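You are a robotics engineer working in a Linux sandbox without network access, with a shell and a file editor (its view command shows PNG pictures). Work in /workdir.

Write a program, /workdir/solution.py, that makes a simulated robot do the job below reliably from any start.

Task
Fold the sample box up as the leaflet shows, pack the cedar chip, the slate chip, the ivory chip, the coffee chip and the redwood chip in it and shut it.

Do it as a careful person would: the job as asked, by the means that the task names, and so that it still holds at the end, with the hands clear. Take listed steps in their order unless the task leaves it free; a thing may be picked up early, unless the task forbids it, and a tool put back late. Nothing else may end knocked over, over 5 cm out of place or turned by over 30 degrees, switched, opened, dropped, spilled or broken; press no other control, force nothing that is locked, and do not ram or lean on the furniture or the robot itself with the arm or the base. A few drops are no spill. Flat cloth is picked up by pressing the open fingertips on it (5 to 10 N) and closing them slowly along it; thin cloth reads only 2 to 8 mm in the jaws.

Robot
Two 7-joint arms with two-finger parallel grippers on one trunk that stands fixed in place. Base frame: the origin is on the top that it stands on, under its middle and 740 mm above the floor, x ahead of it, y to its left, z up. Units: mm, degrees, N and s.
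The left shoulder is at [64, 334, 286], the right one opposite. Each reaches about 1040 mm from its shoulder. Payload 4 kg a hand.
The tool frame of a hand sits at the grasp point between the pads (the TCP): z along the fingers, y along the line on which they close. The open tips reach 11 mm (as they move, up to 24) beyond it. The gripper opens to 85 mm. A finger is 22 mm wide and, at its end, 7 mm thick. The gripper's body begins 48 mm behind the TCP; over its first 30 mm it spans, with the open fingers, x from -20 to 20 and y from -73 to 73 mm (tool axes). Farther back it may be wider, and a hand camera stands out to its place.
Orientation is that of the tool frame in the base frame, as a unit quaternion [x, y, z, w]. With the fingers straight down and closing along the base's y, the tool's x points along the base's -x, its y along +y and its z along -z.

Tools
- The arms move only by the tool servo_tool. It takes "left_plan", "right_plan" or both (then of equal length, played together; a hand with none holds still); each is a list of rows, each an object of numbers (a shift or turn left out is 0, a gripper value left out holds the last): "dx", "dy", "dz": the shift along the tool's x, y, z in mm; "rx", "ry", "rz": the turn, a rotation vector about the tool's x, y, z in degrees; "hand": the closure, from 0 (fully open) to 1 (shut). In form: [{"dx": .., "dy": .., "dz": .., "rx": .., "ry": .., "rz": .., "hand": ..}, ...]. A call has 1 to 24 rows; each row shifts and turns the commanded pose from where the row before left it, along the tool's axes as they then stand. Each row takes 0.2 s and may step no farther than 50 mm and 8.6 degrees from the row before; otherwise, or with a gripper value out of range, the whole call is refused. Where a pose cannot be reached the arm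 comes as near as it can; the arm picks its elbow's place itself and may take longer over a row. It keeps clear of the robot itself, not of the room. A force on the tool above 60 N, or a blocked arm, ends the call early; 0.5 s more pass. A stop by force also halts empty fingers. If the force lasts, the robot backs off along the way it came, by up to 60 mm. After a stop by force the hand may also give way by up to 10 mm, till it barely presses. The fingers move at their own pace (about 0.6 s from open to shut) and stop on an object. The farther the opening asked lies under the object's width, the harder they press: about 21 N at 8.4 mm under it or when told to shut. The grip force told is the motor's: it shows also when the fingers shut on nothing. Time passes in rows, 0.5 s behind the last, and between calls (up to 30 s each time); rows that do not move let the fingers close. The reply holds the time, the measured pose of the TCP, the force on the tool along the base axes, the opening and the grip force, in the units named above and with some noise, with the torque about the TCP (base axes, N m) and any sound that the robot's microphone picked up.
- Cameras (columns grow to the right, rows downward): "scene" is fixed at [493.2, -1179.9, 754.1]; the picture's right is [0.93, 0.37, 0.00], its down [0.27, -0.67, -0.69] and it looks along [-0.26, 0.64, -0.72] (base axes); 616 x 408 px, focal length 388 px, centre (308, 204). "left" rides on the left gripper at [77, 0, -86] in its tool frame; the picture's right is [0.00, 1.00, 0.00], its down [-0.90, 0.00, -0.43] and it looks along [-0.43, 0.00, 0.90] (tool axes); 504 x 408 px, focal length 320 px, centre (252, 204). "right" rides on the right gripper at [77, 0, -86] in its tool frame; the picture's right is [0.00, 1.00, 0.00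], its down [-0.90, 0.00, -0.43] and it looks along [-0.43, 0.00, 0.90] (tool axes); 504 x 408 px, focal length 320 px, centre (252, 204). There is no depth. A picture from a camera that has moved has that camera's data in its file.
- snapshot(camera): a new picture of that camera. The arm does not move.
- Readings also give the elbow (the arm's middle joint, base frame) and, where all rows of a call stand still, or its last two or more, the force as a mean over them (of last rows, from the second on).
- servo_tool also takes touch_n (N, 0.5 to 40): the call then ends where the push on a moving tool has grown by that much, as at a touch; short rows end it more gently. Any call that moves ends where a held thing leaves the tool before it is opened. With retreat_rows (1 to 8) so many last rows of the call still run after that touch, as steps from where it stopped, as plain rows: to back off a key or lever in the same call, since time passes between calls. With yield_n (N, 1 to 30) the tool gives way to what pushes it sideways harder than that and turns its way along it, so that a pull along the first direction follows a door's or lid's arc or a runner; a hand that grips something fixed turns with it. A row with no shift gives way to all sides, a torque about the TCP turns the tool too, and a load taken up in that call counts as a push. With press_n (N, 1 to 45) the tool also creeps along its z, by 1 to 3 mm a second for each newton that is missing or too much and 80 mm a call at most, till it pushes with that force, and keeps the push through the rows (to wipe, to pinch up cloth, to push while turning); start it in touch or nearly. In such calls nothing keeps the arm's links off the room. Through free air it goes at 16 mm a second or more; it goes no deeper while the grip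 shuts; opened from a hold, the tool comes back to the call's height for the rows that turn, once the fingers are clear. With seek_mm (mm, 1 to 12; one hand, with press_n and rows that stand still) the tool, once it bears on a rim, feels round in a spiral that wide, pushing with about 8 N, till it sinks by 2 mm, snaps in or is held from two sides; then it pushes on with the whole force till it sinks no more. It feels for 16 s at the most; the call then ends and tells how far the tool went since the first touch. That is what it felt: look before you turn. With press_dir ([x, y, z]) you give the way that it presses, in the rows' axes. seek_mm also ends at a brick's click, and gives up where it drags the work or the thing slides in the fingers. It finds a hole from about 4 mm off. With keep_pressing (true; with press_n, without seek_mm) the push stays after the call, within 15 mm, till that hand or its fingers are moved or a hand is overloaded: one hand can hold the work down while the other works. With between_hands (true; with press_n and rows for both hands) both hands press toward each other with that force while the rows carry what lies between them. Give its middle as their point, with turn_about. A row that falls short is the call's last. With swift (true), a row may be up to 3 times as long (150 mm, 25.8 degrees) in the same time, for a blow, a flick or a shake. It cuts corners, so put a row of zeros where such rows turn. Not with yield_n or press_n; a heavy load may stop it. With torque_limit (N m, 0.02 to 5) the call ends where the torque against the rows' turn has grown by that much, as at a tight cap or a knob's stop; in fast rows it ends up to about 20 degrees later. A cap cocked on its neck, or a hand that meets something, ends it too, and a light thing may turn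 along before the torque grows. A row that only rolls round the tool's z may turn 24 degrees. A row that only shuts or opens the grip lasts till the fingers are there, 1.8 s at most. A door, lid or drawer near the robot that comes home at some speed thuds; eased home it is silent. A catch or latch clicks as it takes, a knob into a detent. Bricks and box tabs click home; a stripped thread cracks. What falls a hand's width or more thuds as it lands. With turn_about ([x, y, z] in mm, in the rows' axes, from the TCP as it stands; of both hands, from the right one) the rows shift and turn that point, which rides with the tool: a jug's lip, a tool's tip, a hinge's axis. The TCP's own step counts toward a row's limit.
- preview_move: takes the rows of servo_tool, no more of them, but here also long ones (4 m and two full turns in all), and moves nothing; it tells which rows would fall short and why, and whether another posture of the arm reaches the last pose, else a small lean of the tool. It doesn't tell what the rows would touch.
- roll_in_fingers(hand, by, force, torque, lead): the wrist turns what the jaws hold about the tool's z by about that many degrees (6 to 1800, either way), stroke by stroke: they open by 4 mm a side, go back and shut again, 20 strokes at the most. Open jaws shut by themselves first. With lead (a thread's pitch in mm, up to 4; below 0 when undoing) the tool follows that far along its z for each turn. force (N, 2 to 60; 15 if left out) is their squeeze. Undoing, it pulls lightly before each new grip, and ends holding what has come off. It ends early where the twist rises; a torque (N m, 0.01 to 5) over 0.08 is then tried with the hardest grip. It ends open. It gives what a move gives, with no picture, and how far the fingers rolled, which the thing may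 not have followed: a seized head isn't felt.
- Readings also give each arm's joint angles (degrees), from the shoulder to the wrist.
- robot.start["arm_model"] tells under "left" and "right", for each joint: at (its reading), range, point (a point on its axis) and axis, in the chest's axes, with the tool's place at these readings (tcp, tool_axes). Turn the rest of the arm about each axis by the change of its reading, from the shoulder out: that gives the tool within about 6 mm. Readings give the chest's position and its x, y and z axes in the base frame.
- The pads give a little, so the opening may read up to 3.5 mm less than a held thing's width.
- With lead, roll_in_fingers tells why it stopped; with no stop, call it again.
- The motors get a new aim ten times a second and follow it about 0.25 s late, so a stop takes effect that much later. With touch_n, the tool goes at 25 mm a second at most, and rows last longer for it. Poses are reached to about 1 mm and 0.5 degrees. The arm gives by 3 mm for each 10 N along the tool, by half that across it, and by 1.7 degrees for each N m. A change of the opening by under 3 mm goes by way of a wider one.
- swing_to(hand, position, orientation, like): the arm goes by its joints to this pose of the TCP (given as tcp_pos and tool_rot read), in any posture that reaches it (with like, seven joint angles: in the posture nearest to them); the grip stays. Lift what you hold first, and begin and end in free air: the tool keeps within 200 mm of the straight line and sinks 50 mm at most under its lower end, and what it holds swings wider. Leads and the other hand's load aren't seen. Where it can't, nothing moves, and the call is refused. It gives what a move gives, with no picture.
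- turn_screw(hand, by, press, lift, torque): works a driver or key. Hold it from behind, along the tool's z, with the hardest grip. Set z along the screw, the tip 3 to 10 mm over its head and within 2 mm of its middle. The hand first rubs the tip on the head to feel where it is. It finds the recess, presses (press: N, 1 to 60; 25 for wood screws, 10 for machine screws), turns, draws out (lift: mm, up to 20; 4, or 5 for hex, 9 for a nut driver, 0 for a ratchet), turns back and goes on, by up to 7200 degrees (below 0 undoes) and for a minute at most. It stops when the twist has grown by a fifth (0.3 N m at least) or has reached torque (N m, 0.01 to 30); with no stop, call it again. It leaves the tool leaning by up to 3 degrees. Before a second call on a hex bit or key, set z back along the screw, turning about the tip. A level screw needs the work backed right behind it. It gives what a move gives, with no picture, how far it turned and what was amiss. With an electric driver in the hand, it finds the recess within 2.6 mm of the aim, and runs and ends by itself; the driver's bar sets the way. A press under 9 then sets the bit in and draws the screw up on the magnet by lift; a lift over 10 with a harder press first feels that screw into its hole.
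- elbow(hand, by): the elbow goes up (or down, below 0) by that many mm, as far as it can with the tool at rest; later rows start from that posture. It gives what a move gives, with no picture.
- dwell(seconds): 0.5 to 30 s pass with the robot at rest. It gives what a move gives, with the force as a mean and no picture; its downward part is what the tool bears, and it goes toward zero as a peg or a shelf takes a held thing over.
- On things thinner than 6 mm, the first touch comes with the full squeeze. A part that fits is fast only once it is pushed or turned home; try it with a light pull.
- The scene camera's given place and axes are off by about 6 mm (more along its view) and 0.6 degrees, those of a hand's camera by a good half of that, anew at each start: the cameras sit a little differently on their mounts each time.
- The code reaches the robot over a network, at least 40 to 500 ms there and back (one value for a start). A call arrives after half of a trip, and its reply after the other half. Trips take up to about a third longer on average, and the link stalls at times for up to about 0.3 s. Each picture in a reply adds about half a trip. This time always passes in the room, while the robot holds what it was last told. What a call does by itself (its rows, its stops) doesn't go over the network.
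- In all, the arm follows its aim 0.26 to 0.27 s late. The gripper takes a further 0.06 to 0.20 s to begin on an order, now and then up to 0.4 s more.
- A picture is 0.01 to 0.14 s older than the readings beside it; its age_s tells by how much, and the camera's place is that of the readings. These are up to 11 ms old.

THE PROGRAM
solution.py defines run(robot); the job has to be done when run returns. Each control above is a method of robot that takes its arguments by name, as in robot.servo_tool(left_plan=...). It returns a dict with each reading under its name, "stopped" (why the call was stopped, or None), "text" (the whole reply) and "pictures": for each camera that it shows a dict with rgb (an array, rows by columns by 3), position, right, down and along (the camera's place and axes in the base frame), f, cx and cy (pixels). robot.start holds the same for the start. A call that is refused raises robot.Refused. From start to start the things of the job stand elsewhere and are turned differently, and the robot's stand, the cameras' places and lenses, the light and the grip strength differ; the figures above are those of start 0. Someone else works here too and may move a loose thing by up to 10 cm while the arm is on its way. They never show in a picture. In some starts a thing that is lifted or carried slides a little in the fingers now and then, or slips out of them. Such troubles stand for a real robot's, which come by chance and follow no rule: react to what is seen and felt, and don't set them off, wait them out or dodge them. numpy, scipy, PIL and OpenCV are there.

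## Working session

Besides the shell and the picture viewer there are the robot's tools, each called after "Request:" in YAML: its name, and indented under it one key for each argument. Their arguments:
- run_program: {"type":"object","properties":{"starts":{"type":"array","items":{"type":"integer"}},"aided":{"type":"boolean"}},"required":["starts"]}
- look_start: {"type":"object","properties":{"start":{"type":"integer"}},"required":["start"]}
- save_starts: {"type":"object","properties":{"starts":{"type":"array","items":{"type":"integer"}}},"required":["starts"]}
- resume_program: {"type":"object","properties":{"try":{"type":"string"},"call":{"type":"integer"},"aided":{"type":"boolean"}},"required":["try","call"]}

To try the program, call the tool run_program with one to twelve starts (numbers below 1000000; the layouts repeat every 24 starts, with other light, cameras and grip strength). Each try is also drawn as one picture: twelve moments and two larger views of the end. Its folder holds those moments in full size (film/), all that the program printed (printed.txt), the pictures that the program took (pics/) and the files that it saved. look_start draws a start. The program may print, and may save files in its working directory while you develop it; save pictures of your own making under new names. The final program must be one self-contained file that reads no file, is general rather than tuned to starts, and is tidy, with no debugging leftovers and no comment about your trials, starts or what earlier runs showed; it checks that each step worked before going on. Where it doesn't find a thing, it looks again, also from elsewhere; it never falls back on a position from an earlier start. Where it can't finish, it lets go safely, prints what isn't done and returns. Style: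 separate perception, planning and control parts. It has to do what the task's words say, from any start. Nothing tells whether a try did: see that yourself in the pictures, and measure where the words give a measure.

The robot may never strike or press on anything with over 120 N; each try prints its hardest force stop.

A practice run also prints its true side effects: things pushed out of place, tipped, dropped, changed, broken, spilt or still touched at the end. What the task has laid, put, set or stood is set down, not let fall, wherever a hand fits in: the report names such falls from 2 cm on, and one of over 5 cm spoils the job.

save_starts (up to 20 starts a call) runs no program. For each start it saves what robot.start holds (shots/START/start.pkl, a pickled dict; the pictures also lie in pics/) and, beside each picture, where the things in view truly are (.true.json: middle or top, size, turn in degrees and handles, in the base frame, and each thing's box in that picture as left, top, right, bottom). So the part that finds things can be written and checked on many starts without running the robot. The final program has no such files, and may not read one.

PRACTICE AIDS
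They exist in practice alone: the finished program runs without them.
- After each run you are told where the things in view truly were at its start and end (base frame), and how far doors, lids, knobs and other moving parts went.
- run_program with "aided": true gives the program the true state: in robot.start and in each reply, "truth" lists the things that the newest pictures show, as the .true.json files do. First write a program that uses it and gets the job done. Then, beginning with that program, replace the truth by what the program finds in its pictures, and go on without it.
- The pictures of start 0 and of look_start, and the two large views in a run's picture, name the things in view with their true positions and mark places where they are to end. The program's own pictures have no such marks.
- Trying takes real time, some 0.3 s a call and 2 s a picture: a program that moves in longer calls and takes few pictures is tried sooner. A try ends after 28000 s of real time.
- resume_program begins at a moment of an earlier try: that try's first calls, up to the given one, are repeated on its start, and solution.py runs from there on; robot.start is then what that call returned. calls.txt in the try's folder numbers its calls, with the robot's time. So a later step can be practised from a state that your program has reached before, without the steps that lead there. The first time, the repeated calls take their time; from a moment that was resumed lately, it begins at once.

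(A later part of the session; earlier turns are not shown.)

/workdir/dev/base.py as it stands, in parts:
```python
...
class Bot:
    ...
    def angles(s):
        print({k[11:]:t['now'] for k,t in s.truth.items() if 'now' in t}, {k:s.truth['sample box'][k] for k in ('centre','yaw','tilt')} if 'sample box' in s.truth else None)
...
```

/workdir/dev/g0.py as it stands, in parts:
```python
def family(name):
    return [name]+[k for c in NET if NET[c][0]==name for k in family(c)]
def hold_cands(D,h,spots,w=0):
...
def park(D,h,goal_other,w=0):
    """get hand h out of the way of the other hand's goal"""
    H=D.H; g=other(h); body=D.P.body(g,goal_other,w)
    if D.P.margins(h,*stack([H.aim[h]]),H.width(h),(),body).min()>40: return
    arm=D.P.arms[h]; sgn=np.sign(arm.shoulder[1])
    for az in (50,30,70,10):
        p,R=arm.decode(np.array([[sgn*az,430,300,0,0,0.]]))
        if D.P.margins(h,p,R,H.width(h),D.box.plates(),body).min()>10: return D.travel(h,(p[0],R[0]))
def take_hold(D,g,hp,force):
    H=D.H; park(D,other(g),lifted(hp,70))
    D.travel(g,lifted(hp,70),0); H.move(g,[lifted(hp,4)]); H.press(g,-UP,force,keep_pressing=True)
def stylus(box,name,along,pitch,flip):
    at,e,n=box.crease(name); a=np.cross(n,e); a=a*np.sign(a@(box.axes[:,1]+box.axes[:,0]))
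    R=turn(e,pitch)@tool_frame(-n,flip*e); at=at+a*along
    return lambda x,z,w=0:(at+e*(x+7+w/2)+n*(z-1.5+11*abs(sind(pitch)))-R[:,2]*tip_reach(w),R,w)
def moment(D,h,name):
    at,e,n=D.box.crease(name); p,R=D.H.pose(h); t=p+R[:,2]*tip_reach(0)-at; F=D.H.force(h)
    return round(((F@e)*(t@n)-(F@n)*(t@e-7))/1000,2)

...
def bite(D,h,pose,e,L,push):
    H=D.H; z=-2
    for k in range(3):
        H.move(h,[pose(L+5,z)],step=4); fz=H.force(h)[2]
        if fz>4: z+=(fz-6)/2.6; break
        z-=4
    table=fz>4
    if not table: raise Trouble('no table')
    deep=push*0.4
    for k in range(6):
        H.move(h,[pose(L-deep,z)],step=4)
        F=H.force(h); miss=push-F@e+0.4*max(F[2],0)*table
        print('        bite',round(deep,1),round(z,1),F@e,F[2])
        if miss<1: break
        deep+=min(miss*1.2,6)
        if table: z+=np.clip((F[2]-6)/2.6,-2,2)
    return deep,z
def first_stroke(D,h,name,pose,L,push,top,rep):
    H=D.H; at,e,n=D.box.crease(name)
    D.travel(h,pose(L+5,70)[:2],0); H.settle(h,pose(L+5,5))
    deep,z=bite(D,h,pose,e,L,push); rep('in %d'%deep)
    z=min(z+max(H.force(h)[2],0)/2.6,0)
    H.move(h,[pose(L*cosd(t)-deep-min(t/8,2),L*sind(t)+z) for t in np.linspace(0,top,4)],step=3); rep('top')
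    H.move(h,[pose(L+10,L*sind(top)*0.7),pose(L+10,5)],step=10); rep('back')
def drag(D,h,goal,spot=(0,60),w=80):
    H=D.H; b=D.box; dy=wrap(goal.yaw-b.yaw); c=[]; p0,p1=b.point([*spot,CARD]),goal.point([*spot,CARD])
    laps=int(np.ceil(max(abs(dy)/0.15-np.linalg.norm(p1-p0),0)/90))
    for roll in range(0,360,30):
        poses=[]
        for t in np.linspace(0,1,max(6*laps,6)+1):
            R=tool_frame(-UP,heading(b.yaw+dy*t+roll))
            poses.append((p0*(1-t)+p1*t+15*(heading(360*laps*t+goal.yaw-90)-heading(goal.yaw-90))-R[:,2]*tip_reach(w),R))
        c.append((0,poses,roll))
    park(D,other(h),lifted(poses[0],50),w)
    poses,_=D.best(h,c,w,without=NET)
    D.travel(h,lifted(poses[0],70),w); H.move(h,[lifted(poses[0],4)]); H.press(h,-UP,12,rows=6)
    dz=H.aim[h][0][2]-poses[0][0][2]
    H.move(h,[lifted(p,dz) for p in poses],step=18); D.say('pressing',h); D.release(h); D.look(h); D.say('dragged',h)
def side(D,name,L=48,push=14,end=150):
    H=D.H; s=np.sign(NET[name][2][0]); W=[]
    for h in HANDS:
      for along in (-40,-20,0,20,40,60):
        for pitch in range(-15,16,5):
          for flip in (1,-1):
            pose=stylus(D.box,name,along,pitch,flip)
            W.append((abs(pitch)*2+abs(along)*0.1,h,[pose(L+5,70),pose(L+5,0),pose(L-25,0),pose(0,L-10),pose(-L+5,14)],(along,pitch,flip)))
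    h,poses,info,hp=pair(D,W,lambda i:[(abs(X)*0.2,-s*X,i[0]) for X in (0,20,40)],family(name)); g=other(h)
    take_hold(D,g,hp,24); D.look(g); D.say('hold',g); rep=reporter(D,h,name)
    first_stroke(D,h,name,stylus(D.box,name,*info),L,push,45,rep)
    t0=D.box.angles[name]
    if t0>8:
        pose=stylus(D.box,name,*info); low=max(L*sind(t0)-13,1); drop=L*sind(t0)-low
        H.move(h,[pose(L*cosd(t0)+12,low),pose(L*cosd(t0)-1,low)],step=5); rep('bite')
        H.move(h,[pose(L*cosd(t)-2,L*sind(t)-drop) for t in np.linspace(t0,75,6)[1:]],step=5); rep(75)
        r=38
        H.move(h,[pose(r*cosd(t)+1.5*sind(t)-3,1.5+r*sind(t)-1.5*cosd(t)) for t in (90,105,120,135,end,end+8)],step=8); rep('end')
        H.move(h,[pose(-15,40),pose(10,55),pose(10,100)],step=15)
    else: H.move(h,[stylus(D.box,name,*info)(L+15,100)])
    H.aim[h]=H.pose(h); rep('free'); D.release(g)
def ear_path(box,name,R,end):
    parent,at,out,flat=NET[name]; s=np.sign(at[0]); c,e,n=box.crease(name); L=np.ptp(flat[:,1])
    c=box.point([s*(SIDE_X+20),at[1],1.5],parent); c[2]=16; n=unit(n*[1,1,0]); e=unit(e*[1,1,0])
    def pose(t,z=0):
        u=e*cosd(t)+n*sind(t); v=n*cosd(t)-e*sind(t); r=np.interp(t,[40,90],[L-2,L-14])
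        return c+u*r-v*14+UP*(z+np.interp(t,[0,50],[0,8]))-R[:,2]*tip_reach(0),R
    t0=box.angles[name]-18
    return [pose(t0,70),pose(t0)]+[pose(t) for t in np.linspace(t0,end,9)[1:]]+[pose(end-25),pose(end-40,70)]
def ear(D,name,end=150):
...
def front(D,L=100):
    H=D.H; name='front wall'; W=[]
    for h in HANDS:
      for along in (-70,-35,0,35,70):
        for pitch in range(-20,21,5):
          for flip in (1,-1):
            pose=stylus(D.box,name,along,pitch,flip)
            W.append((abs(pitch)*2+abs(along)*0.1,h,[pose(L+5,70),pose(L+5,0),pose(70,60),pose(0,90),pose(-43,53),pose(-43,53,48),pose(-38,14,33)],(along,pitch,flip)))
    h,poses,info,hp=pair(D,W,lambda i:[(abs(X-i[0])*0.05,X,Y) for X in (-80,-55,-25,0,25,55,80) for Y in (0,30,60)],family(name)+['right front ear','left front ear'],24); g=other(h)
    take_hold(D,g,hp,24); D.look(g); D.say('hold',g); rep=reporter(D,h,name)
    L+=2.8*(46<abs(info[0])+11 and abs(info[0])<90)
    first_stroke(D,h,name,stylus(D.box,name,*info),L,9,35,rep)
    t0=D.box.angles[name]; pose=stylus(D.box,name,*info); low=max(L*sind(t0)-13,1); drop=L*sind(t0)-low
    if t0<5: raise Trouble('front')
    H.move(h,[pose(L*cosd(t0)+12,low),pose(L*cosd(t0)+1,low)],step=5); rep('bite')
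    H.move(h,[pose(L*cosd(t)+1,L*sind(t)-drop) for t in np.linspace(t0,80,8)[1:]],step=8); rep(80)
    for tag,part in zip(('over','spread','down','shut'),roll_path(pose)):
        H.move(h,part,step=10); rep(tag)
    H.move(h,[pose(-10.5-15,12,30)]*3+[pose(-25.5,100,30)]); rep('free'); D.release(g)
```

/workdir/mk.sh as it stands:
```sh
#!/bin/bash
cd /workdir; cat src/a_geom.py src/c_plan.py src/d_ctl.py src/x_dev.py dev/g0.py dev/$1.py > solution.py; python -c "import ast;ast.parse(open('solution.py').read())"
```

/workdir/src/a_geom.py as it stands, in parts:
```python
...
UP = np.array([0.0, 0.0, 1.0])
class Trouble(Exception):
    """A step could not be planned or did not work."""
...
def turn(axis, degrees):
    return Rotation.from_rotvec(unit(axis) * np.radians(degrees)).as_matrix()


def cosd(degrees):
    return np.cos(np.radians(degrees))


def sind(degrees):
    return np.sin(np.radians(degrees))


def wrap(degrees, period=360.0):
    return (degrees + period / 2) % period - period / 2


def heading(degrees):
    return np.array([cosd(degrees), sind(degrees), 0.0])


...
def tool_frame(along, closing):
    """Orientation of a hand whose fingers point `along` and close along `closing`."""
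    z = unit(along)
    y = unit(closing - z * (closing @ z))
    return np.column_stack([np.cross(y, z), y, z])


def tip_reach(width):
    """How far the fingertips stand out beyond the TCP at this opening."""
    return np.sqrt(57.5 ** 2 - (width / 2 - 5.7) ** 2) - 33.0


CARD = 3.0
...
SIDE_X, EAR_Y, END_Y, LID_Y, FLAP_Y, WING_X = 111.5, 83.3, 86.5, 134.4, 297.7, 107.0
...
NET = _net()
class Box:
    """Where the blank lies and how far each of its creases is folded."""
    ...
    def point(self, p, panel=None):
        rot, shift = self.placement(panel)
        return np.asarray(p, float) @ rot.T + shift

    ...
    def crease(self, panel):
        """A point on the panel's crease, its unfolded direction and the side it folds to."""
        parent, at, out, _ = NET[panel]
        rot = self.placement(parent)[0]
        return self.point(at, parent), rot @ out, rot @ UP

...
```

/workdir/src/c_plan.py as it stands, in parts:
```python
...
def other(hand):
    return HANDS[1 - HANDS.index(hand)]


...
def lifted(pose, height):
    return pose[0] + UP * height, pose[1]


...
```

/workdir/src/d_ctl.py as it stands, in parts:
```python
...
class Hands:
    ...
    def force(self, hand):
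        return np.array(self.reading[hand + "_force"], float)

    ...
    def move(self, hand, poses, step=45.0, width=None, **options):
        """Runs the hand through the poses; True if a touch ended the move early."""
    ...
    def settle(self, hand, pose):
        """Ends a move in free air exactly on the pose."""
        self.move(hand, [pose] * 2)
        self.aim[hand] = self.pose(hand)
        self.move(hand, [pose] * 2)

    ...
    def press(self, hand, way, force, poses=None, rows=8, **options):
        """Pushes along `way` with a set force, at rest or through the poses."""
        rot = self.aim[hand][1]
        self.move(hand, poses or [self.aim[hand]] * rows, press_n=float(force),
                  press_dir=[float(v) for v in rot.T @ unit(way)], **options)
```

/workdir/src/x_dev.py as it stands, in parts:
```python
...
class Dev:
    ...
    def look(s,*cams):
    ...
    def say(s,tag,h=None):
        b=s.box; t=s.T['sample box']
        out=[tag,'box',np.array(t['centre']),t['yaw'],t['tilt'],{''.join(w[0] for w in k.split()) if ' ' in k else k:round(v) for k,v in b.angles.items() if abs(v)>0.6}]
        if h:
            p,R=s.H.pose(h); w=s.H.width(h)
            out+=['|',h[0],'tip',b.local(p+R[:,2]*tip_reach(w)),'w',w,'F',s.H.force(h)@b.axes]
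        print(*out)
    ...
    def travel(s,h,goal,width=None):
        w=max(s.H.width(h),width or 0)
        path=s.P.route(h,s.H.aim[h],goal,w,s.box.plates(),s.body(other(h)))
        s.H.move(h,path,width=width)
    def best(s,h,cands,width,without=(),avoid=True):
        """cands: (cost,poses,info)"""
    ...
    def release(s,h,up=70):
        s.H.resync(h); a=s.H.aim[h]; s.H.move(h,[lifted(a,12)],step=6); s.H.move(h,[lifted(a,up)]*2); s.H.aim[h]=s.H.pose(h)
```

```bash
cd /workdir && cat $(ls -d runs/* | tail -1)/printed.txt | cut -c1-190 | head -58
```

```text
 best right 10.8 0
pressing box [ 281. -575.    2.] -177.0 0 {} | r tip [ 2.9 85.2  2.4] w 81.7 F [ 0.4 -1.7 12.9]
dragged box [ 281. -575.    2.] -177.0 0 {} | r tip [-0.2 60.  66.2] w 79.7 F [-0.8 -0.3  0.2]
 pair -9.3 right [0, 0, -1] (np.float64(0.0), 0, 0, 45, -1)
hold box [ 282. -581.    2.] -177.0 0 {} | l tip [-0.1  1.5 10.3] w 0.1 F [ 0.8 -7.4 21.7]
        bite 5.6 -2.7 2.323015908056992 5.2
        bite 11.6 -3.0 9.687131123733232 4.4
        bite 17.6 -3.6 13.018819121179524 3.0
        bite 20.2 -4.8 14.049274866293727 3.9
        bite 22.0 -5.6 15.494458575568782 5.9
in 22 box [ 276. -584.    2.] -176.0 0 {} | r tip [-164.4   -0.8   -0.2] w 0.0 F [-15.5   0.8   5.9]
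      M -0.3 holder [ 4.5 -5.1 22.8] [4.1 2.3 0. ] []
top box [ 271. -586.    2.] -176.0 0 {'ls': 48} | r tip [-148.8   -2.8   35.1] w 0.0 F [-10.1   1.5   4.1]
      M 0.22 holder [ 6.  -5.1 23.3] [ 6.4  3.2 -0.2] []
back box [ 271. -586.    2.] -176.0 0 {'ls': 20} | r tip [-189.1   -4.3    4.7] w 0.0 F [-0.5  0.5 -0.7]
      M 0.05 holder [ 5.9 -5.1 23.2] [ 6.3  3.2 -0.2] []
bite box [ 271. -586.    2.] -176.0 0 {'ls': 24} | r tip [-168.6   -2.     5.7] w 0.0 F [-6.8 -1.8  1.3]
      M -0.04 holder [ 4.6 -4.  23.4] [ 6.3  3.3 -0.2] []
75 box [ 271. -586.    2.] -176.0 0 {'ls': 82} | r tip [-132.4   -1.6   33.7] w 0.0 F [-4.5 -1.6  2.8]
      M 0.11 holder [ 6.3 -4.3 23.3] [ 6.4  3.4 -0.2] []
end box [ 271. -586.    2.] -176.0 0 {'ls': 143, 'lfe': -17, 'lbe': -17} | r tip [-86.6  -1.6  24.8] w 0.0 F [-6.4 -3.4 13.5]
      M 0.58 holder [ 5.6 -4.1 23.4] [ 6.3  3.4 -0.2] []
free box [ 271. -586.    2.] -176.0 0 {'ls': 74, 'lfe': -6, 'lbe': -6} | r tip [-128.8   -1.8   99.8] w 0.0 F [ 0.4  1.6 -0.7]
      M -0.03 holder [ 5.3 -3.6 23.4] [ 6.3  3.5 -0.2] []
 best right 16.4 0
pressing box [ 291. -578.    2.] -172.0 0 {'ls': 74, 'lfe': -6, 'lbe': -6} | r tip [-38.6  50.2   2.8] w 81.3 F [ 0.9  3.6 10.2]
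dragged box [ 291. -575.    2.] -172.0 0 {'ls': 73, 'lfe': -6, 'lbe': -6} | r tip [-16.8  54.7  71.1] w 80.1 F [1.1 0.2 0.8]
 pair 4.6 right [0, -5, 1] (np.float64(-0.0), 0, 0, 45, -1)
hold box [ 292. -581.    2.] -172.0 0 {'ls': 73, 'lfe': -6, 'lbe': -6} | l tip [-2.5  0.5 10.3] w 0.1 F [ 1.8 -7.7 21.5]
        bite 5.6 -2.0 1.1572757898936483 2.1
        bite 11.6 -3.5 5.872021861969388 12.7
        bite 17.6 -1.5 3.763018661217966 8.1
        bite 23.6 -0.7 4.041364863138097 7.1
        bite 29.6 -0.3 3.6484689080456914 6.3
        bite 35.6 -0.2 3.1827751300690306 6.6
in 41 box [ 292. -582.    2.] -172.0 0 {'ls': 73, 'lfe': -6, 'lbe': -6} | r tip [133.1   0.7   3.3] w 0.1 F [ 3.2 -0.3  6.6]
      M -0.09 holder [ 0.8 -6.7 22.8] [-0.3  1.5 -0.1] []
top box [ 293. -583.    2.] -172.0 0 {'ls': 73, 'lfe': -6, 'lbe': -6} | r tip [110.8   0.2  35.3] w 0.1 F [-0.7 -0.1  0.6]
      M -0.02 holder [-0.  -5.8 22.5] [-0.4  1.6 -0.1] []
back box [ 293. -583.    2.] -172.0 0 {'ls': 73, 'lfe': -6, 'lbe': -6} | r tip [179.7  -0.1   7.4] w 0.1 F [-0.2  0.3  0. ]
      M -0.0 holder [ 0.  -6.4 23.1] [-0.4  1.7 -0.1] []
free box [ 293. -583.    2.] -172.0 0 {'ls': 73, 'lfe': -6, 'lbe': -6} | r tip [182.1   4.4 105.2] w 0.1 F [ 0.1 -0.6  0.6]
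      M -0.03 holder [ 0.7 -8.  24.3] [-0.2  1.6 -0.2] []
```

```bash
cd /workdir
python - <<'E'
s=open('dev/g0.py').read()
a=s.index("def stylus("); b=s.index("def moment(")
s=s[:a]+'''def stylus(box,name,along,pitch,flip,sideface=False):
    at,e,n=box.crease(name); a=np.cross(n,e); a=a*np.sign(a@(box.axes[:,1]+box.axes[:,0]))
    R=turn(e,pitch)@tool_frame(-n,flip*(a if sideface else e)); at=at+a*along; u,v=(11,7) if sideface else (7,11)
    return lambda x,z,w=0:(at+e*(x+u+w/2)+n*(z-1.5+v*abs(sind(pitch)))-R[:,2]*tip_reach(w),R,w)
'''+s[b:]
open('dev/g0.py','w').write(s)
E
cat > dev/g3.py <<'E'
def run(robot):
    D=Dev(robot); H=D.H; D.look(); h,g='right','left'; L=48
    hp=hold_cands(D,g,[(0,0,10)])[0][1]; take_hold(D,g,hp,24); D.look(g)
    for name in ('left side','right side')*2:
      for sf,pitch in (((1,0),(1,8),(1,-15)) if not hasattr(D,'x') or D.x<2 else ((1,-8),(1,15),(0,5))):
        c=[]
        for flip in (1,-1):
          for sg in (1,-1):
            pose=stylus(D.box,name,10,pitch*sg,flip,sf); c.append((sg<0,[pose(L+5,70),pose(L+5,0)],pose))
        try: _,pose=D.best(h,c,0,without=family(name))
        except Trouble: continue
        at,e,n=D.box.crease(name)
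        if np.linalg.norm(H.aim[h][0]-pose(L+5,30)[0])>100 or H.aim[h][1][:,0]@pose(0,0)[1][:,0]<0.9:
            H.move(h,[lifted(H.aim[h],50)]); D.travel(h,pose(L+5,70)[:2],0)
        H.settle(h,pose(L+5,5))
        deep,z=bite(D,h,pose,e,L,14); D.look(h); D.say(f'== {name} sf{sf} p{pitch} in {deep:.0f}',h)
        z=min(z+max(H.force(h)[2],0)/2.6,0)
        H.move(h,[pose(L*cosd(t)-deep-min(t/8,2),L*sind(t)+z) for t in (0,8,17)],step=3); D.look(h); D.say('   up',h)
        H.move(h,[pose(L-deep,1),pose(L+10,2),pose(L+10,30)],step=6); D.look(h)
      D.x=getattr(D,'x',0)+1
E
sed -i "s/        print('        bite',round(deep,1),round(z,1),F@e,F\[2\])/        print('  [%.0f %.1f %.1f %.1f]'%(deep,z,F@e,F[2]),end='')/" dev/g0.py; ./mk.sh g3
```

```text
(no output)
```

Request:
run_program:
  starts: [22]
  aided: true

```text
start 22: the program ran to its end; ended at 191 s after 139 calls; force stops 0; side effects: sample box is still touched; picture: runs/038_start22/film.png
truly, at the start (base frame, mm): sample box middle [581.0, -249.0, 2.0], turned -167.0 degrees; cedar chip middle [143.0, -159.0, 10.0], turned 21.0 degrees; sample box inside top [582.0, -251.0, 3.0], turned -167.0 degrees; slate chip middle [407.0, 106.0, 10.0], turned 13.0 degrees; ivory chip middle [317.0, -210.0, 10.0], turned 143.0 degrees; coffee chip middle [295.0, -42.0, 10.0], turned 17.0 degrees; redwood chip middle [429.0, -11.0, 10.0], turned -131.0 degrees; sample box right lid wing middle [506.0, -491.0, 2.0], turned to 0.0 degrees (shut 90.0, open 0.0); sample box right back ear middle [473.0, -386.0, 2.0], turned to 0.0 degrees (shut 90.0, open 0.0); leaflet middle [290.0, -567.0, 133.0], turned 137.0 degrees; sample box lid middle [628.0, -460.0, 2.0], turned to 0.0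 degrees (shut 90.0, open 0.0); sample box back wall middle [605.0, -357.0, 2.0], turned to -0.0 degrees (shut 90.0, open 0.0); sample box lid flap middle [650.0, -559.0, 2.0], turned to 0.0 degrees (shut 90.0, open 0.0); sample box inner wall middle [545.0, -88.0, 2.0], turned to -0.0 degrees (shut 90.0, open 0.0); sample box right side middle [449.0, -279.0, 2.0], turned to 0.0 degrees (shut 90.0, open 0.0); sample box wall top middle [551.0, -114.0, 2.0], turned to -0.0 degrees (shut 90.0, open 0.0)
truly, at the end (base frame, mm): sample box middle [607.0, -251.0, 2.0], turned -166.0 degrees; cedar chip middle [143.0, -159.0, 10.0], turned 21.0 degrees; sample box inside top [608.0, -252.0, 3.0], turned -166.0 degrees; slate chip middle [407.0, 106.0, 10.0], turned 13.0 degrees; ivory chip middle [317.0, -210.0, 10.0], turned 143.0 degrees; coffee chip middle [295.0, -42.0, 10.0], turned 17.0 degrees; redwood chip middle [429.0, -11.0, 10.0], turned -131.0 degrees; sample box right side middle [476.0, -283.0, 2.0], turned to 0.0 degrees (shut 90.0, open 0.0); sample box back wall middle [634.0, -358.0, 2.0], turned to 0.1 degrees (shut 90.0, open 0.0); sample box front wall middle [581.0, -143.0, 2.0], turned to 0.2 degrees (shut 90.0, open 0.0); sample box right back ear middle [502.0, -390.0, 2.0], turned to 0.8 degrees (shut 90.0, open 0.0); sample box right front ear middle [449.0, -174.0, 2.0], turned to 0.2 degrees (shut 90.0, open 0.0); sample box wall top middle [574.0, -117.0, 2.0], turned to 0.0 degrees (shut 90.0, open 0.0); sample box left side middle [739.0, -218.0, 2.0], turned to 2.3 degrees (shut 90.0, open 0.0); sample box inner wall middle [568.0, -91.0, 2.0], turned to 0.0 degrees (shut 90.0, open 0.0); sample box left back ear middle [765.0, -325.0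, 3.0], turned to 0.4 degrees (shut 90.0, open 0.0)
truly, parts that move: sample box right lid wing turns from 90 (shut) to 0 (open) degrees: 0 at the start, 0 to 0 on the way, 0 at the end; sample box right back ear turns from 90 (shut) to 0 (open) degrees: 0 at the start, 0 to 0.8 on the way, 0.8 at the end; sample box lid turns from 90 (shut) to 0 (open) degrees: 0 at the start, -0.1 to 0 on the way, -0.1 at the end; sample box back wall turns from 90 (shut) to 0 (open) degrees: -0 at the start, -0 to 0.1 on the way, 0.1 at the end; sample box lid flap turns from 90 (shut) to 0 (open) degrees: 0 at the start, 0 to 0 on the way, 0 at the end; sample box inner wall turns from 90 (shut) to 0 (open) degrees: -0 at the start, -0 to -0 on the way, 0 at the end; sample box right side turns from 90 (shut) to 0 (open) degrees: 0 at the start, -0.1 to 14.3 on the way, 0 at the end; sample box wall top turns from 90 (shut) to 0 (open) degrees: -0 at the start, -0 to -0 on the way, 0 at the end
9]
   up box [ 591. -253.    2.] -167.0 0 {'rs': 14, 'ls': 3} | r tip [169.1  15.   12. ] w 0.2 F [13.8  1.2 -2.2]
 best right 23.5 <function stylus.<locals>.<lambda> at 0x7fca23f69c60>
  [6 -2.4 9.0 7.9]  [12 -1.7 18.6 7.6]== right side sf1 p8 in 12 box [ 591. -253.    2.] -167.0 0 {'rs': 1, 'ls': 3} | r tip [170.5  10.1   0.6] w 0.2 F [18.6  2.9  7.6]
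   up box [ 595. -252.    2.] -167.0 0 {'rs': 14, 'ls': 3} | r tip [169.5  10.   11.5] w 0.2 F [13.2  1.8 -2.2]
 best right 32.5 <function stylus.<locals>.<lambda> at 0x7fca23f69a80>
  [6 -2.6 13.3 10.8]  [12 -0.7 19.1 9.5]== right side sf1 p-15 in 12 box [ 597. -251.    2.] -167.0 0 {'rs': 1, 'ls': 3} | r tip [170.7   9.6   0.8] w 0.2 F [19.1  3.5  9.5]
   up box [ 600. -251.    2.] -167.0 0 {'rs': 13, 'ls': 3} | r tip [169.2   8.9  10.8] w 0.2 F [14.6 -0.4 -1.6]
 best right -18.0 <function stylus.<locals>.<lambda> at 0x7fca23f69a80>
 best right -23.4 <function stylus.<locals>.<lambda> at 0x7fca23f69b20>
 best right -12.2 <function stylus.<locals>.<lambda> at 0x7fca23f69b20>
  [6 -5.6 4.7 6.7]  [12 -5.3 7.8 3.8]  [18 -6.2 12.4 4.1]  [21 -6.9 12.0 5.1]  [26 -7.3 15.0 3.8]== left side sf0 p5 in 26 box [ 588. -256.    2.] -166.0 0 {'rs': 1, 'ls': 1} | r tip [-163.7    9.1    0.6] w 0.2 F [-15.   -0.2   3.8]
   up box [ 584. -257.    2.] -166.0 0 {'rs': 1, 'ls': 14} | r tip [-162.1    8.8   11.1] w 0.2 F [-16.3   1.9  -0.5]
 best right 22.7 <function stylus.<locals>.<lambda> at 0x7fca23fa8cc0>
  [6 -2.3 5.7 5.0]  [12 -2.7 11.0 7.3]  [18 -2.2 16.3 11.2]  [20 -0.2 15.6 5.1]== right side sf1 p-8 in 20 box [ 595. -254.    2.] -166.0 0 {'ls': 2} | r tip [170.1  11.3   0.3] w 0.2 F [15.6  0.2  5.1]
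   up box [ 600. -253.    2.] -166.0 0 {'ls': 2} | r tip [161.7  10.7  14.5] w 0.2 F [ 1.7 -0.7  0. ]
 best right 28.8 <function stylus.<locals>.<lambda> at 0x7fca23fa8ea0>
  [6 -2.7 14.6 12.2]  [11 -0.7 19.1 10.8]== right side sf1 p15 in 11 box [ 601. -252.    2.] -166.0 0 {'ls': 2} | r tip [170.7   9.5   0.7] w 0.2 F [19.1  1.7 10.8]
   up box [ 605. -251.    2.] -166.0 0 {'rs': 13, 'rbe': 1, 'ls': 2} | r tip [168.4   9.1  11.9] w 0.2 F [14.4 -0.5 -1.2]
 best right 9.2 <function stylus.<locals>.<lambda> at 0x7fca23fa8ea0>
  [6 -1.9 7.3 11.2]  [12 0.1 15.2 10.1]  [15 1.7 17.9 7.6]== right side sf0 p5 in 15 box [ 605. -251.    2.] -166.0 0 {'rbe': 1, 'ls': 2} | r tip [162.3  10.9   1.2] w 0.2 F [17.9 -0.   7.6]
   up box [ 607. -251.    2.] -166.0 0 {'rbe': 1, 'ls': 2} | r tip [146.1  12.   13.5] w 0.2 F [-4.4  0.2  2.6]
```

```bash
cd /workdir && cat $(ls -d runs/* | tail -1)/printed.txt | cut -c1-260 | grep -v best | head -16
```

```text
  [6 -5.3 3.2 6.8]  [12 -5.0 12.6 3.0]  [15 -6.2 14.6 3.9]== left side sf1 p0 in 15 box [ 582. -252.    2.] -167.0 0 {} | r tip [-170.3    7.7    0.1] w 0.2 F [-14.6   1.7   3.9]
   up box [ 578. -255.    2.] -167.0 0 {'ls': 14} | r tip [-168.5    6.    11.7] w 0.2 F [-15.4   1.5  -1.4]
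  [6 -5.4 5.5 6.1]  [12 -5.3 15.3 2.0]== left side sf1 p8 in 12 box [ 577. -256.    2.] -167.0 0 {'ls': 1} | r tip [-170.4   10.9    0.5] w 0.2 F [-15.3  -0.8   2. ]
   up box [ 574. -257.    2.] -167.0 0 {'ls': 15} | r tip [-168.4   11.1   12.2] w 0.2 F [-14.7   0.1  -2.6]
  [6 -4.4 7.9 3.7]  [12 -5.3 15.4 0.8]== left side sf1 p-15 in 12 box [ 573. -257.    2.] -167.0 0 {'ls': 2} | r tip [-170.7    9.4    1.1] w 0.2 F [-15.4   0.7   0.8]
   up box [ 571. -258.    2.] -167.0 0 {'ls': 16} | r tip [-168.1    9.2   13.4] w 0.2 F [-17.4   0.7   0.4]
  [6 -3.3 9.1 10.6]  [12 -1.6 6.8 1.7]  [18 -3.2 13.7 10.4]  [23 -1.5 15.7 8.6]  [25 -0.5 12.2 2.0]  [28 -2.1 17.3 6.9]== right side sf1 p0 in 28 box [ 588. -254.    2.] -167.0 0 {'ls': 3} | r tip [170.7  14.5  -0.1] w 0.2 F [17.3  0.3  6.9]
   up box [ 591. -253.    2.] -167.0 0 {'rs': 14, 'ls': 3} | r tip [169.1  15.   12. ] w 0.2 F [13.8  1.2 -2.2]
  [6 -2.4 9.0 7.9]  [12 -1.7 18.6 7.6]== right side sf1 p8 in 12 box [ 591. -253.    2.] -167.0 0 {'rs': 1, 'ls': 3} | r tip [170.5  10.1   0.6] w 0.2 F [18.6  2.9  7.6]
   up box [ 595. -252.    2.] -167.0 0 {'rs': 14, 'ls': 3} | r tip [169.5  10.   11.5] w 0.2 F [13.2  1.8 -2.2]
  [6 -2.6 13.3 10.8]  [12 -0.7 19.1 9.5]== right side sf1 p-15 in 12 box [ 597. -251.    2.] -167.0 0 {'rs': 1, 'ls': 3} | r tip [170.7   9.6   0.8] w 0.2 F [19.1  3.5  9.5]
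   up box [ 600. -251.    2.] -167.0 0 {'rs': 13, 'ls': 3} | r tip [169.2   8.9  10.8] w 0.2 F [14.6 -0.4 -1.6]
  [6 -5.6 4.7 6.7]  [12 -5.3 7.8 3.8]  [18 -6.2 12.4 4.1]  [21 -6.9 12.0 5.1]  [26 -7.3 15.0 3.8]== left side sf0 p5 in 26 box [ 588. -256.    2.] -166.0 0 {'rs': 1, 'ls': 1} | r tip [-163.7    9.1    0.6] w 0.2 F [-15.   -0.2   3.8]
   up box [ 584. -257.    2.] -166.0 0 {'rs': 1, 'ls': 14} | r tip [-162.1    8.8   11.1] w 0.2 F [-16.3   1.9  -0.5]
  [6 -2.3 5.7 5.0]  [12 -2.7 11.0 7.3]  [18 -2.2 16.3 11.2]  [20 -0.2 15.6 5.1]== right side sf1 p-8 in 20 box [ 595. -254.    2.] -166.0 0 {'ls': 2} | r tip [170.1  11.3   0.3] w 0.2 F [15.6  0.2  5.1]
   up box [ 600. -253.    2.] -166.0 0 {'ls': 2} | r tip [161.7  10.7  14.5] w 0.2 F [ 1.7 -0.7  0. ]
```

```bash
cd /workdir
python - <<'E'
s=open('dev/g0.py').read()
a=s.index("def drag("); b=s.index("def side(")
s=s[:a]+'''def drag(D,h,shift,spot=(0,20)):
    H=D.H; b=D.box; c=[]; p0=b.point([*spot,CARD])
    for roll in range(0,360,30):
        R=tool_frame(-UP,heading(b.yaw+roll))
        c.append((0,[(p0+np.array([*shift,0])*t-R[:,2]*tip_reach(0),R) for t in (0,1)],roll))
    park(D,other(h),lifted(c[0][1][0],50))
    poses,_=D.best(h,c,0,without=NET)
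    D.travel(h,lifted(poses[0],70),0); H.move(h,[lifted(poses[0],4)]); H.press(h,-UP,10,rows=6)
    dz=H.aim[h][0][2]-poses[0][0][2]
    H.move(h,[lifted(p,dz) for p in poses],step=8); D.release(h); D.look(h); D.say('dragged',h)
def carry(D,h,name,goal):
    H=D.H; b=D.box; s=np.sign(NET[name][2][0]); dy=wrap(goal.yaw-b.yaw); c=[]
    for Y in (-50,0,50):
      for pitch in (0,-10,10,-20,20):
        for flip in (1,-1):
            def pose(t,X=SIDE_X,z=22,w=0):
                m=Box(b.origin*(1-t)+goal.origin*t,b.yaw+dy*t); R=turn(m.axes[:,0],pitch)@tool_frame(-UP,flip*m.axes[:,0])
                return m.point([s*X,Y,z])-R[:,2]*tip_reach(0),R,w
            X=SIDE_X+35*cosd(b.angles[name])
            c.append((abs(pitch)*0.3+abs(Y)*0.05,[pose(0,X,100,40),pose(0,X,22,40),pose(0,X-3,22,20),pose(0),pose(0),pose(0)]+[pose(t) for t in np.linspace(0,1,6)[1:]]+[pose(1),pose(1,X,22,40),pose(1,X,22,40),pose(1,X,100,40)],(Y,pitch)))
    park(D,other(h),c[0][1][0][:2],40)
    poses,_=D.best(h,c,30,without=NET)
    D.travel(h,poses[0][:2],40); H.move(h,poses[1:],step=15); D.look(h); D.say('carried',h)
'''+s[b:]
a=s.index("def side("); b=s.index("def ear_path(")
t=s[a:b].replace("stylus(D.box,name,along,pitch,flip)","stylus(D.box,name,along,pitch,flip,True)").replace("stylus(D.box,name,*info)","stylus(D.box,name,*info,True)").replace("push=14","push=16").replace("abs(pitch)*2","abs(pitch)*0.7")
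t=t.replace("pose(L*cosd(t0)-1,low)","pose(L*cosd(t0)-4,low)").replace("pose(L*cosd(t)-2,L*sind(t)-drop)","pose(L*cosd(t)-4,L*sind(t)-drop)")
s=s[:a]+t+s[b:]
s=s.replace("first_stroke(D,h,name,stylus(D.box,name,*info),L,9,35,rep)","""c=[(0,[pz(L+5,70),pz(L+5,0),pz(70,60)],pz) for pz in [stylus(D.box,name,info[0],pt,fl,True) for fl in (1,-1) for pt in (0,info[1],-10,10,-15,15)]]
    first_stroke(D,h,name,D.best(h,c,0,family(name))[1],L,10,35,rep)""")
s=s.replace("    if t0<5: raise Trouble('front')\n","    if t0<5: raise Trouble('front')\n    H.move(h,[lifted(H.aim[h],60)]); D.travel(h,pose(L+20,70)[:2])\n")
open('dev/g0.py','w').write(s)
E
cat > dev/g2.py <<'E'
def run(robot):
    D=Dev(robot); H=D.H; D.leaf=([-96,-612,133],87); D.look()
    drag(D,'right',(-35,-5))
    for n in ('left side','right side'):
        if n[0]=='r': carry(D,'right','left side',Box((290,-570),205))
        for k in range(2):
            side(D,n); D.look()
            if D.box.angles[n]>60: break
        else: return
    for n in ('left front ear','right front ear'):
        ear(D,n); D.look()
        if D.box.angles[n]<60: return
    front(D); D.look(); D.say('FRONT')
E
./mk.sh g2
```

```text
(no output)
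```

Request:
run_program:
  starts: [2]
  aided: true

```text
start 2: the program crashed; ended at 215 s after 112 calls; force stops 0; side effects: none; picture: runs/039_start2/film.png
truly, at the start (base frame, mm): sample box middle [285.0, -547.0, 2.0], turned -179.0 degrees; cedar chip middle [235.0, -258.0, 10.0], turned -21.0 degrees; sample box inside top [285.0, -548.0, 3.0], turned -179.0 degrees; slate chip middle [335.0, -249.0, 10.0], turned -178.0 degrees; ivory chip middle [273.0, -144.0, 10.0], turned 155.0 degrees; coffee chip middle [152.0, -151.0, 10.0], turned -4.0 degrees; redwood chip middle [144.0, -254.0, 10.0], turned -98.0 degrees; sample box left side middle [420.0, -544.0, 2.0], turned to 0.0 degrees (shut 90.0, open 0.0); sample box left back ear middle [422.0, -654.0, 2.0], turned to 0.0 degrees (shut 90.0, open 0.0); sample box left front ear middle [418.0, -431.0, 2.0], turned to -0.0 degrees (shut 90.0, open 0.0); sample box left lid wing middle [415.0, -763.0, 2.0], turned to 0.0 degrees (shut 90.0, open 0.0); sample box back wall middle [287.0, -657.0, 2.0], turned to -0.0 degrees (shut 90.0, open 0.0); sample box front wall middle [282.0, -436.0, 2.0], turned to -0.0 degrees (shut 90.0, open 0.0); sample box lid middle [289.0, -763.0, 2.0], turned to 0.0 degrees (shut 90.0, open 0.0); sample box wall top middle [282.0, -408.0, 2.0], turned to -0.0 degrees (shut 90.0, open 0.0); sample box inner wall middle [281.0, -382.0, 2.0], turned to -0.0 degrees (shut 90.0, open 0.0)
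truly, at the end (base frame, mm): sample box middle [304.0, -577.0, 2.0], turned -156.0 degrees; cedar chip middle [235.0, -258.0, 10.0], turned -21.0 degrees; sample box inside top [304.0, -578.0, 3.0], turned -156.0 degrees; slate chip middle [335.0, -249.0, 10.0], turned -178.0 degrees; ivory chip middle [273.0, -144.0, 10.0], turned 155.0 degrees; coffee chip middle [152.0, -151.0, 10.0], turned -4.0 degrees; redwood chip middle [144.0, -254.0, 10.0], turned -98.0 degrees; sample box left side middle [414.0, -528.0, 24.0], turned to 66.8 degrees (shut 90.0, open 0.0); sample box right front ear middle [182.0, -533.0, 34.0], turned to 77.9 degrees (shut 90.0, open 0.0); sample box left front ear middle [354.0, -457.0, 35.0], turned to 78.7 degrees (shut 90.0, open 0.0); sample box right side middle [194.0, -626.0, 24.0], turned to 69.8 degrees (shut 90.0, open 0.0); sample box front wall middle [259.0, -476.0, 2.0], turned to 0.0 degrees (shut 90.0, open 0.0); sample box left back ear middle [462.0, -627.0, 22.0], turned to -7.3 degrees (shut 90.0, open 0.0); sample box wall top middle [248.0, -451.0, 2.0], turned to 0.0 degrees (shut 90.0, open 0.0); sample box back wall middle [349.0, -678.0, 2.0], turned to -0.0 degrees (shut 90.0, open 0.0); sample box inner wall middle [237.0, -426.0, 2.0], turned to 0.0 degrees (shut 90.0, open 0.0)
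truly, parts that move: sample box left side turns from 90 (shut) to 0 (open) degrees: 0 at the start, 0 to 144 on the way, 66.8 at the end; sample box left back ear turns from 90 (shut) to 0 (open) degrees: 0 at the start, -18.9 to 0.5 on the way, -7.3 at the end; sample box left front ear turns from 90 (shut) to 0 (open) degrees: -0 at the start, -19 to 152.7 on the way, 78.7 at the end; sample box left lid wing turns from 90 (shut) to 0 (open) degrees: 0 at the start, 0 to 0 on the way, 0 at the end; sample box back wall turns from 90 (shut) to 0 (open) degrees: -0 at the start, -0 to 0.1 on the way, -0 at the end; sample box front wall turns from 90 (shut) to 0 (open) degrees: -0 at the start, -0 to 0.1 on the way, 0 at the end; sample box lid turns from 90 (shut) to 0 (open) degrees: 0 at the start, -0.1 to 0 on the way, -0.1 at the end; sample box wall top turns from 90 (shut) to 0 (open) degrees: -0 at the start, -0 to -0 on the way, 0 at the end
 -12, 'ls': 74, 'lfe': -7, 'lbe': -7} | r tip [132.9  -1.4 101.3] w 0.2 F [-0.  -0.5  0.4]
      M -0.01 holder [-7.5 -2.  22.3] [-10.2   4.9  -0.3] []
 pair 13.0 right [180, -20] (np.float64(70.0), -30, -15, 45, -1)
mid box [ 303. -576.    2.] -156.0 0 {'rs': 75, 'rfe': -12, 'rbe': -12, 'ls': 83, 'lfe': 41, 'lbe': -7} | r tip [ -91.6 -134.6   19.8] w 0.2 F [-0.5 -0.1 -1.1]
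      M 0.03 holder [-1.2 -5.1 16.6] [0.1 0.4 0. ] []
end box [ 303. -576.    2.] -156.0 0 {'rs': 75, 'rfe': -12, 'rbe': -12, 'ls': 69, 'lfe': 153, 'lbe': -7} | r tip [-81.7 -51.5  22.3] w 0.2 F [ 0.9  0.4 -0.3]
      M 0.02 holder [-0.2 -3.7 17.1] [0.  0.5 0. ] []
free box [ 303. -576.    2.] -156.0 0 {'rs': 75, 'rfe': -12, 'rbe': -12, 'ls': 67, 'lfe': 79, 'lbe': -7} | r tip [-70.9 -81.1  92.7] w 0.2 F [-0.   0.4  0. ]
      M -0.03 holder [-0.6 -4.1 17.5] [0.  0.5 0. ] []
 pair 13.6 right [270, -20] (np.float64(-70.0), 0, 15, 45, -1)
mid box [ 304. -578.    2.] -156.0 0 {'rs': 92, 'rfe': 43, 'rbe': -12, 'ls': 67, 'lfe': 79, 'lbe': -7} | r tip [  92.2 -134.7   20.2] w 0.2 F [ 1.4 -0.7  0.3]
      M 0.08 holder [-0.9 -4.5 16.6] [-0.   0.2  0. ] []
end box [ 304. -579.    2.] -156.0 0 {'rs': 73, 'rfe': 151, 'rbe': -12, 'ls': 67, 'lfe': 79, 'lbe': -7} | r tip [ 81.9 -51.   20.9] w 0.2 F [-0.6  0.3  0.5]
      M 0.02 holder [-0.9 -3.8 17.2] [-0.1  0.6  0. ] []
free box [ 304. -579.    2.] -156.0 0 {'rs': 70, 'rfe': 78, 'rbe': -12, 'ls': 67, 'lfe': 79, 'lbe': -7} | r tip [ 70.3 -77.8  90.5] w 0.2 F [-0.7 -0.3 -0.5]
      M 0.02 holder [-1.4 -6.4 19.1] [0.  0.8 0. ] []
Traceback (most recent call last):
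  File "solution.py", line 674, in run
    front(D); D.look(); D.say('FRONT')
    ~~~~~^^^
  File "solution.py", line 649, in front
    h,poses,info,hp=pair(D,W,lambda i:[(abs(X-i[0])*0.05,X,Y) for X in (-80,-55,-25,0,25,55,80) for Y in (0,30,60)],family(name)+['right front ear','left front ear'],24); g=other(h)
                    ~~~~^^^^^^^^^^^^^^^^^^^^^^^^^^^^^^^^^^^^^^^^^^^^^^^^^^^^^^^^^^^^^^^^^^^^^^^^^^^^^^^^^^^^^^^^^^^^^^^^^^^^^^^^^^^^^^^^^^^^^^^^^^^^^^^^^^^^^^^^^^^^^^^^^
  File "solution.py", line 519, in pair
    if not best: raise Trouble(f'no pair {len(W)} {top}')
                 ^^^^^^^^^^^^^^^^^^^^^^^^^^^^^^^^^^^^^^^^
<run_path>.Trouble: no pair 7 39.44726137239323
```

```bash
cd /workdir && cat $(ls -d runs/* | tail -1)/printed.txt | cut -c1-200 | grep -v "^      M" | head -30
```

```text
 best right 1.9 0
dragged box [ 260. -552.    2.] -178.0 0 {} | r tip [ 8.9 19.9 66.8] w 0.0 F [-0.5 -0.4 -0.5]
 pair -4.5 right [-20, 0, 1] (np.float64(40.0), -20, -15, 35, -1)
hold box [ 261. -556.    2.] -178.0 0 {} | l tip [ 41.3 -17.6   8.7] w 0.0 F [-0.1 -9.1 22.6]
  [6 -3.9 7.1 3.3]  [12 -4.9 10.7 2.7]  [18 -6.2 13.3 4.8]  [24 -6.7 16.3 3.3]  [25 -7.7 15.8 7.6]  [29 -7.1 18.0 7.2]in 29 box [ 248. -560.    2.] -177.0 0 {} | r tip [-170.2  -17.9   -0. ] w 0.0 F [
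top box [ 243. -561.    2.] -177.0 0 {'ls': 50} | r tip [-154.   -18.6   37.1] w 0.0 F [-11.5   0.8   6.4]
back box [ 243. -561.    2.] -177.0 0 {'ls': 22} | r tip [-199.6  -21.2    6.4] w 0.0 F [-0.3  0.  -0.1]
bite box [ 243. -561.    2.] -177.0 0 {'ls': 24} | r tip [-167.   -19.     7.5] w 0.0 F [-5.  -2.7  0.3]
75 box [ 244. -561.    2.] -177.0 0 {'ls': 78} | r tip [-133.5  -18.6   35.2] w 0.0 F [-4.2 -0.3  1. ]
end box [ 244. -561.    2.] -177.0 0 {'ls': 144, 'lfe': -19, 'lbe': -19} | r tip [-89.8 -18.2  26.7] w 0.0 F [-5.9 -2.5 15. ]
free box [ 244. -561.    2.] -177.0 0 {'ls': 74, 'lfe': -7, 'lbe': -7} | r tip [-131.3  -18.5  101.7] w 0.0 F [-0.3 -0.1 -0.6]
 best right 24.8 (0, 0)
carried box [ 291. -571.    2.] -155.0 0 {'ls': 74, 'lfe': -7, 'lbe': -7} | r tip [-120.4   -3.5  101.8] w 40.1 F [ 0.1  0.3 -0.7]
 pair -3.0 right [0, -5, -1] (np.float64(-20.0), 0, -15, 45, -1)
hold box [ 293. -576.    2.] -155.0 0 {'ls': 74, 'lfe': -7, 'lbe': -7} | l tip [-22.1  -0.2  10.2] w 0.0 F [-0.1 -8.5 22.3]
  [6 -2.1 11.0 7.3]  [12 -1.6 11.4 4.2]  [18 -2.3 14.1 2.6]  [22 -3.6 19.3 9.6]in 21 box [ 304. -575.    2.] -156.0 0 {'ls': 74, 'lfe': -7, 'lbe': -7} | r tip [170.7   1.5  -0. ] w 0.2 F [19.3  1.   9
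top box [ 309. -573.    2.] -156.0 0 {'rs': 47, 'ls': 74, 'lfe': -7, 'lbe': -7} | r tip [155.6   0.4  35.9] w 0.2 F [12.2  0.8  5.9]
back box [ 309. -574.    2.] -156.0 0 {'rs': 20, 'ls': 74, 'lfe': -7, 'lbe': -7} | r tip [195.8  -2.    5.4] w 0.2 F [ 0.2  1.  -0.1]
bite box [ 309. -574.    2.] -156.0 0 {'rs': 20, 'ls': 74, 'lfe': -7, 'lbe': -7} | r tip [168.1  -1.    4.5] w 0.2 F [ 6.6 -1.9  1.3]
75 box [ 309. -574.    2.] -156.0 0 {'rs': 77, 'ls': 74, 'lfe': -7, 'lbe': -7} | r tip [134.6  -0.4  33.4] w 0.2 F [ 3.2 -0.7  1.5]
end box [ 309. -574.    1.] -156.0 0 {'rs': 146, 'rfe': -25, 'rbe': -25, 'ls': 74, 'lfe': -7, 'lbe': -7} | r tip [91.9 -0.4 23.9] w 0.2 F [12.5 -1.3 17. ]
free box [ 308. -574.    2.] -156.0 0 {'rs': 76, 'rfe': -12, 'rbe': -12, 'ls': 74, 'lfe': -7, 'lbe': -7} | r tip [132.9  -1.4 101.3] w 0.2 F [-0.  -0.5  0.4]
 pair 13.0 right [180, -20] (np.float64(70.0), -30, -15, 45, -1)
mid box [ 303. -576.    2.] -156.0 0 {'rs': 75, 'rfe': -12, 'rbe': -12, 'ls': 83, 'lfe': 41, 'lbe': -7} | r tip [ -91.6 -134.6   19.8] w 0.2 F [-0.5 -0.1 -1.1]
end box [ 303. -576.    2.] -156.0 0 {'rs': 75, 'rfe': -12, 'rbe': -12, 'ls': 69, 'lfe': 153, 'lbe': -7} | r tip [-81.7 -51.5  22.3] w 0.2 F [ 0.9  0.4 -0.3]
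free box [ 303. -576.    2.] -156.0 0 {'rs': 75, 'rfe': -12, 'rbe': -12, 'ls': 67, 'lfe': 79, 'lbe': -7} | r tip [-70.9 -81.1  92.7] w 0.2 F [-0.   0.4  0. ]
 pair 13.6 right [270, -20] (np.float64(-70.0), 0, 15, 45, -1)
mid box [ 304. -578.    2.] -156.0 0 {'rs': 92, 'rfe': 43, 'rbe': -12, 'ls': 67, 'lfe': 79, 'lbe': -7} | r tip [  92.2 -134.7   20.2] w 0.2 F [ 1.4 -0.7  0.3]
end box [ 304. -579.    2.] -156.0 0 {'rs': 73, 'rfe': 151, 'rbe': -12, 'ls': 67, 'lfe': 79, 'lbe': -7} | r tip [ 81.9 -51.   20.9] w 0.2 F [-0.6  0.3  0.5]
free box [ 304. -579.    2.] -156.0 0 {'rs': 70, 'rfe': 78, 'rbe': -12, 'ls': 67, 'lfe': 79, 'lbe': -7} | r tip [ 70.3 -77.8  90.5] w 0.2 F [-0.7 -0.3 -0.5]
```

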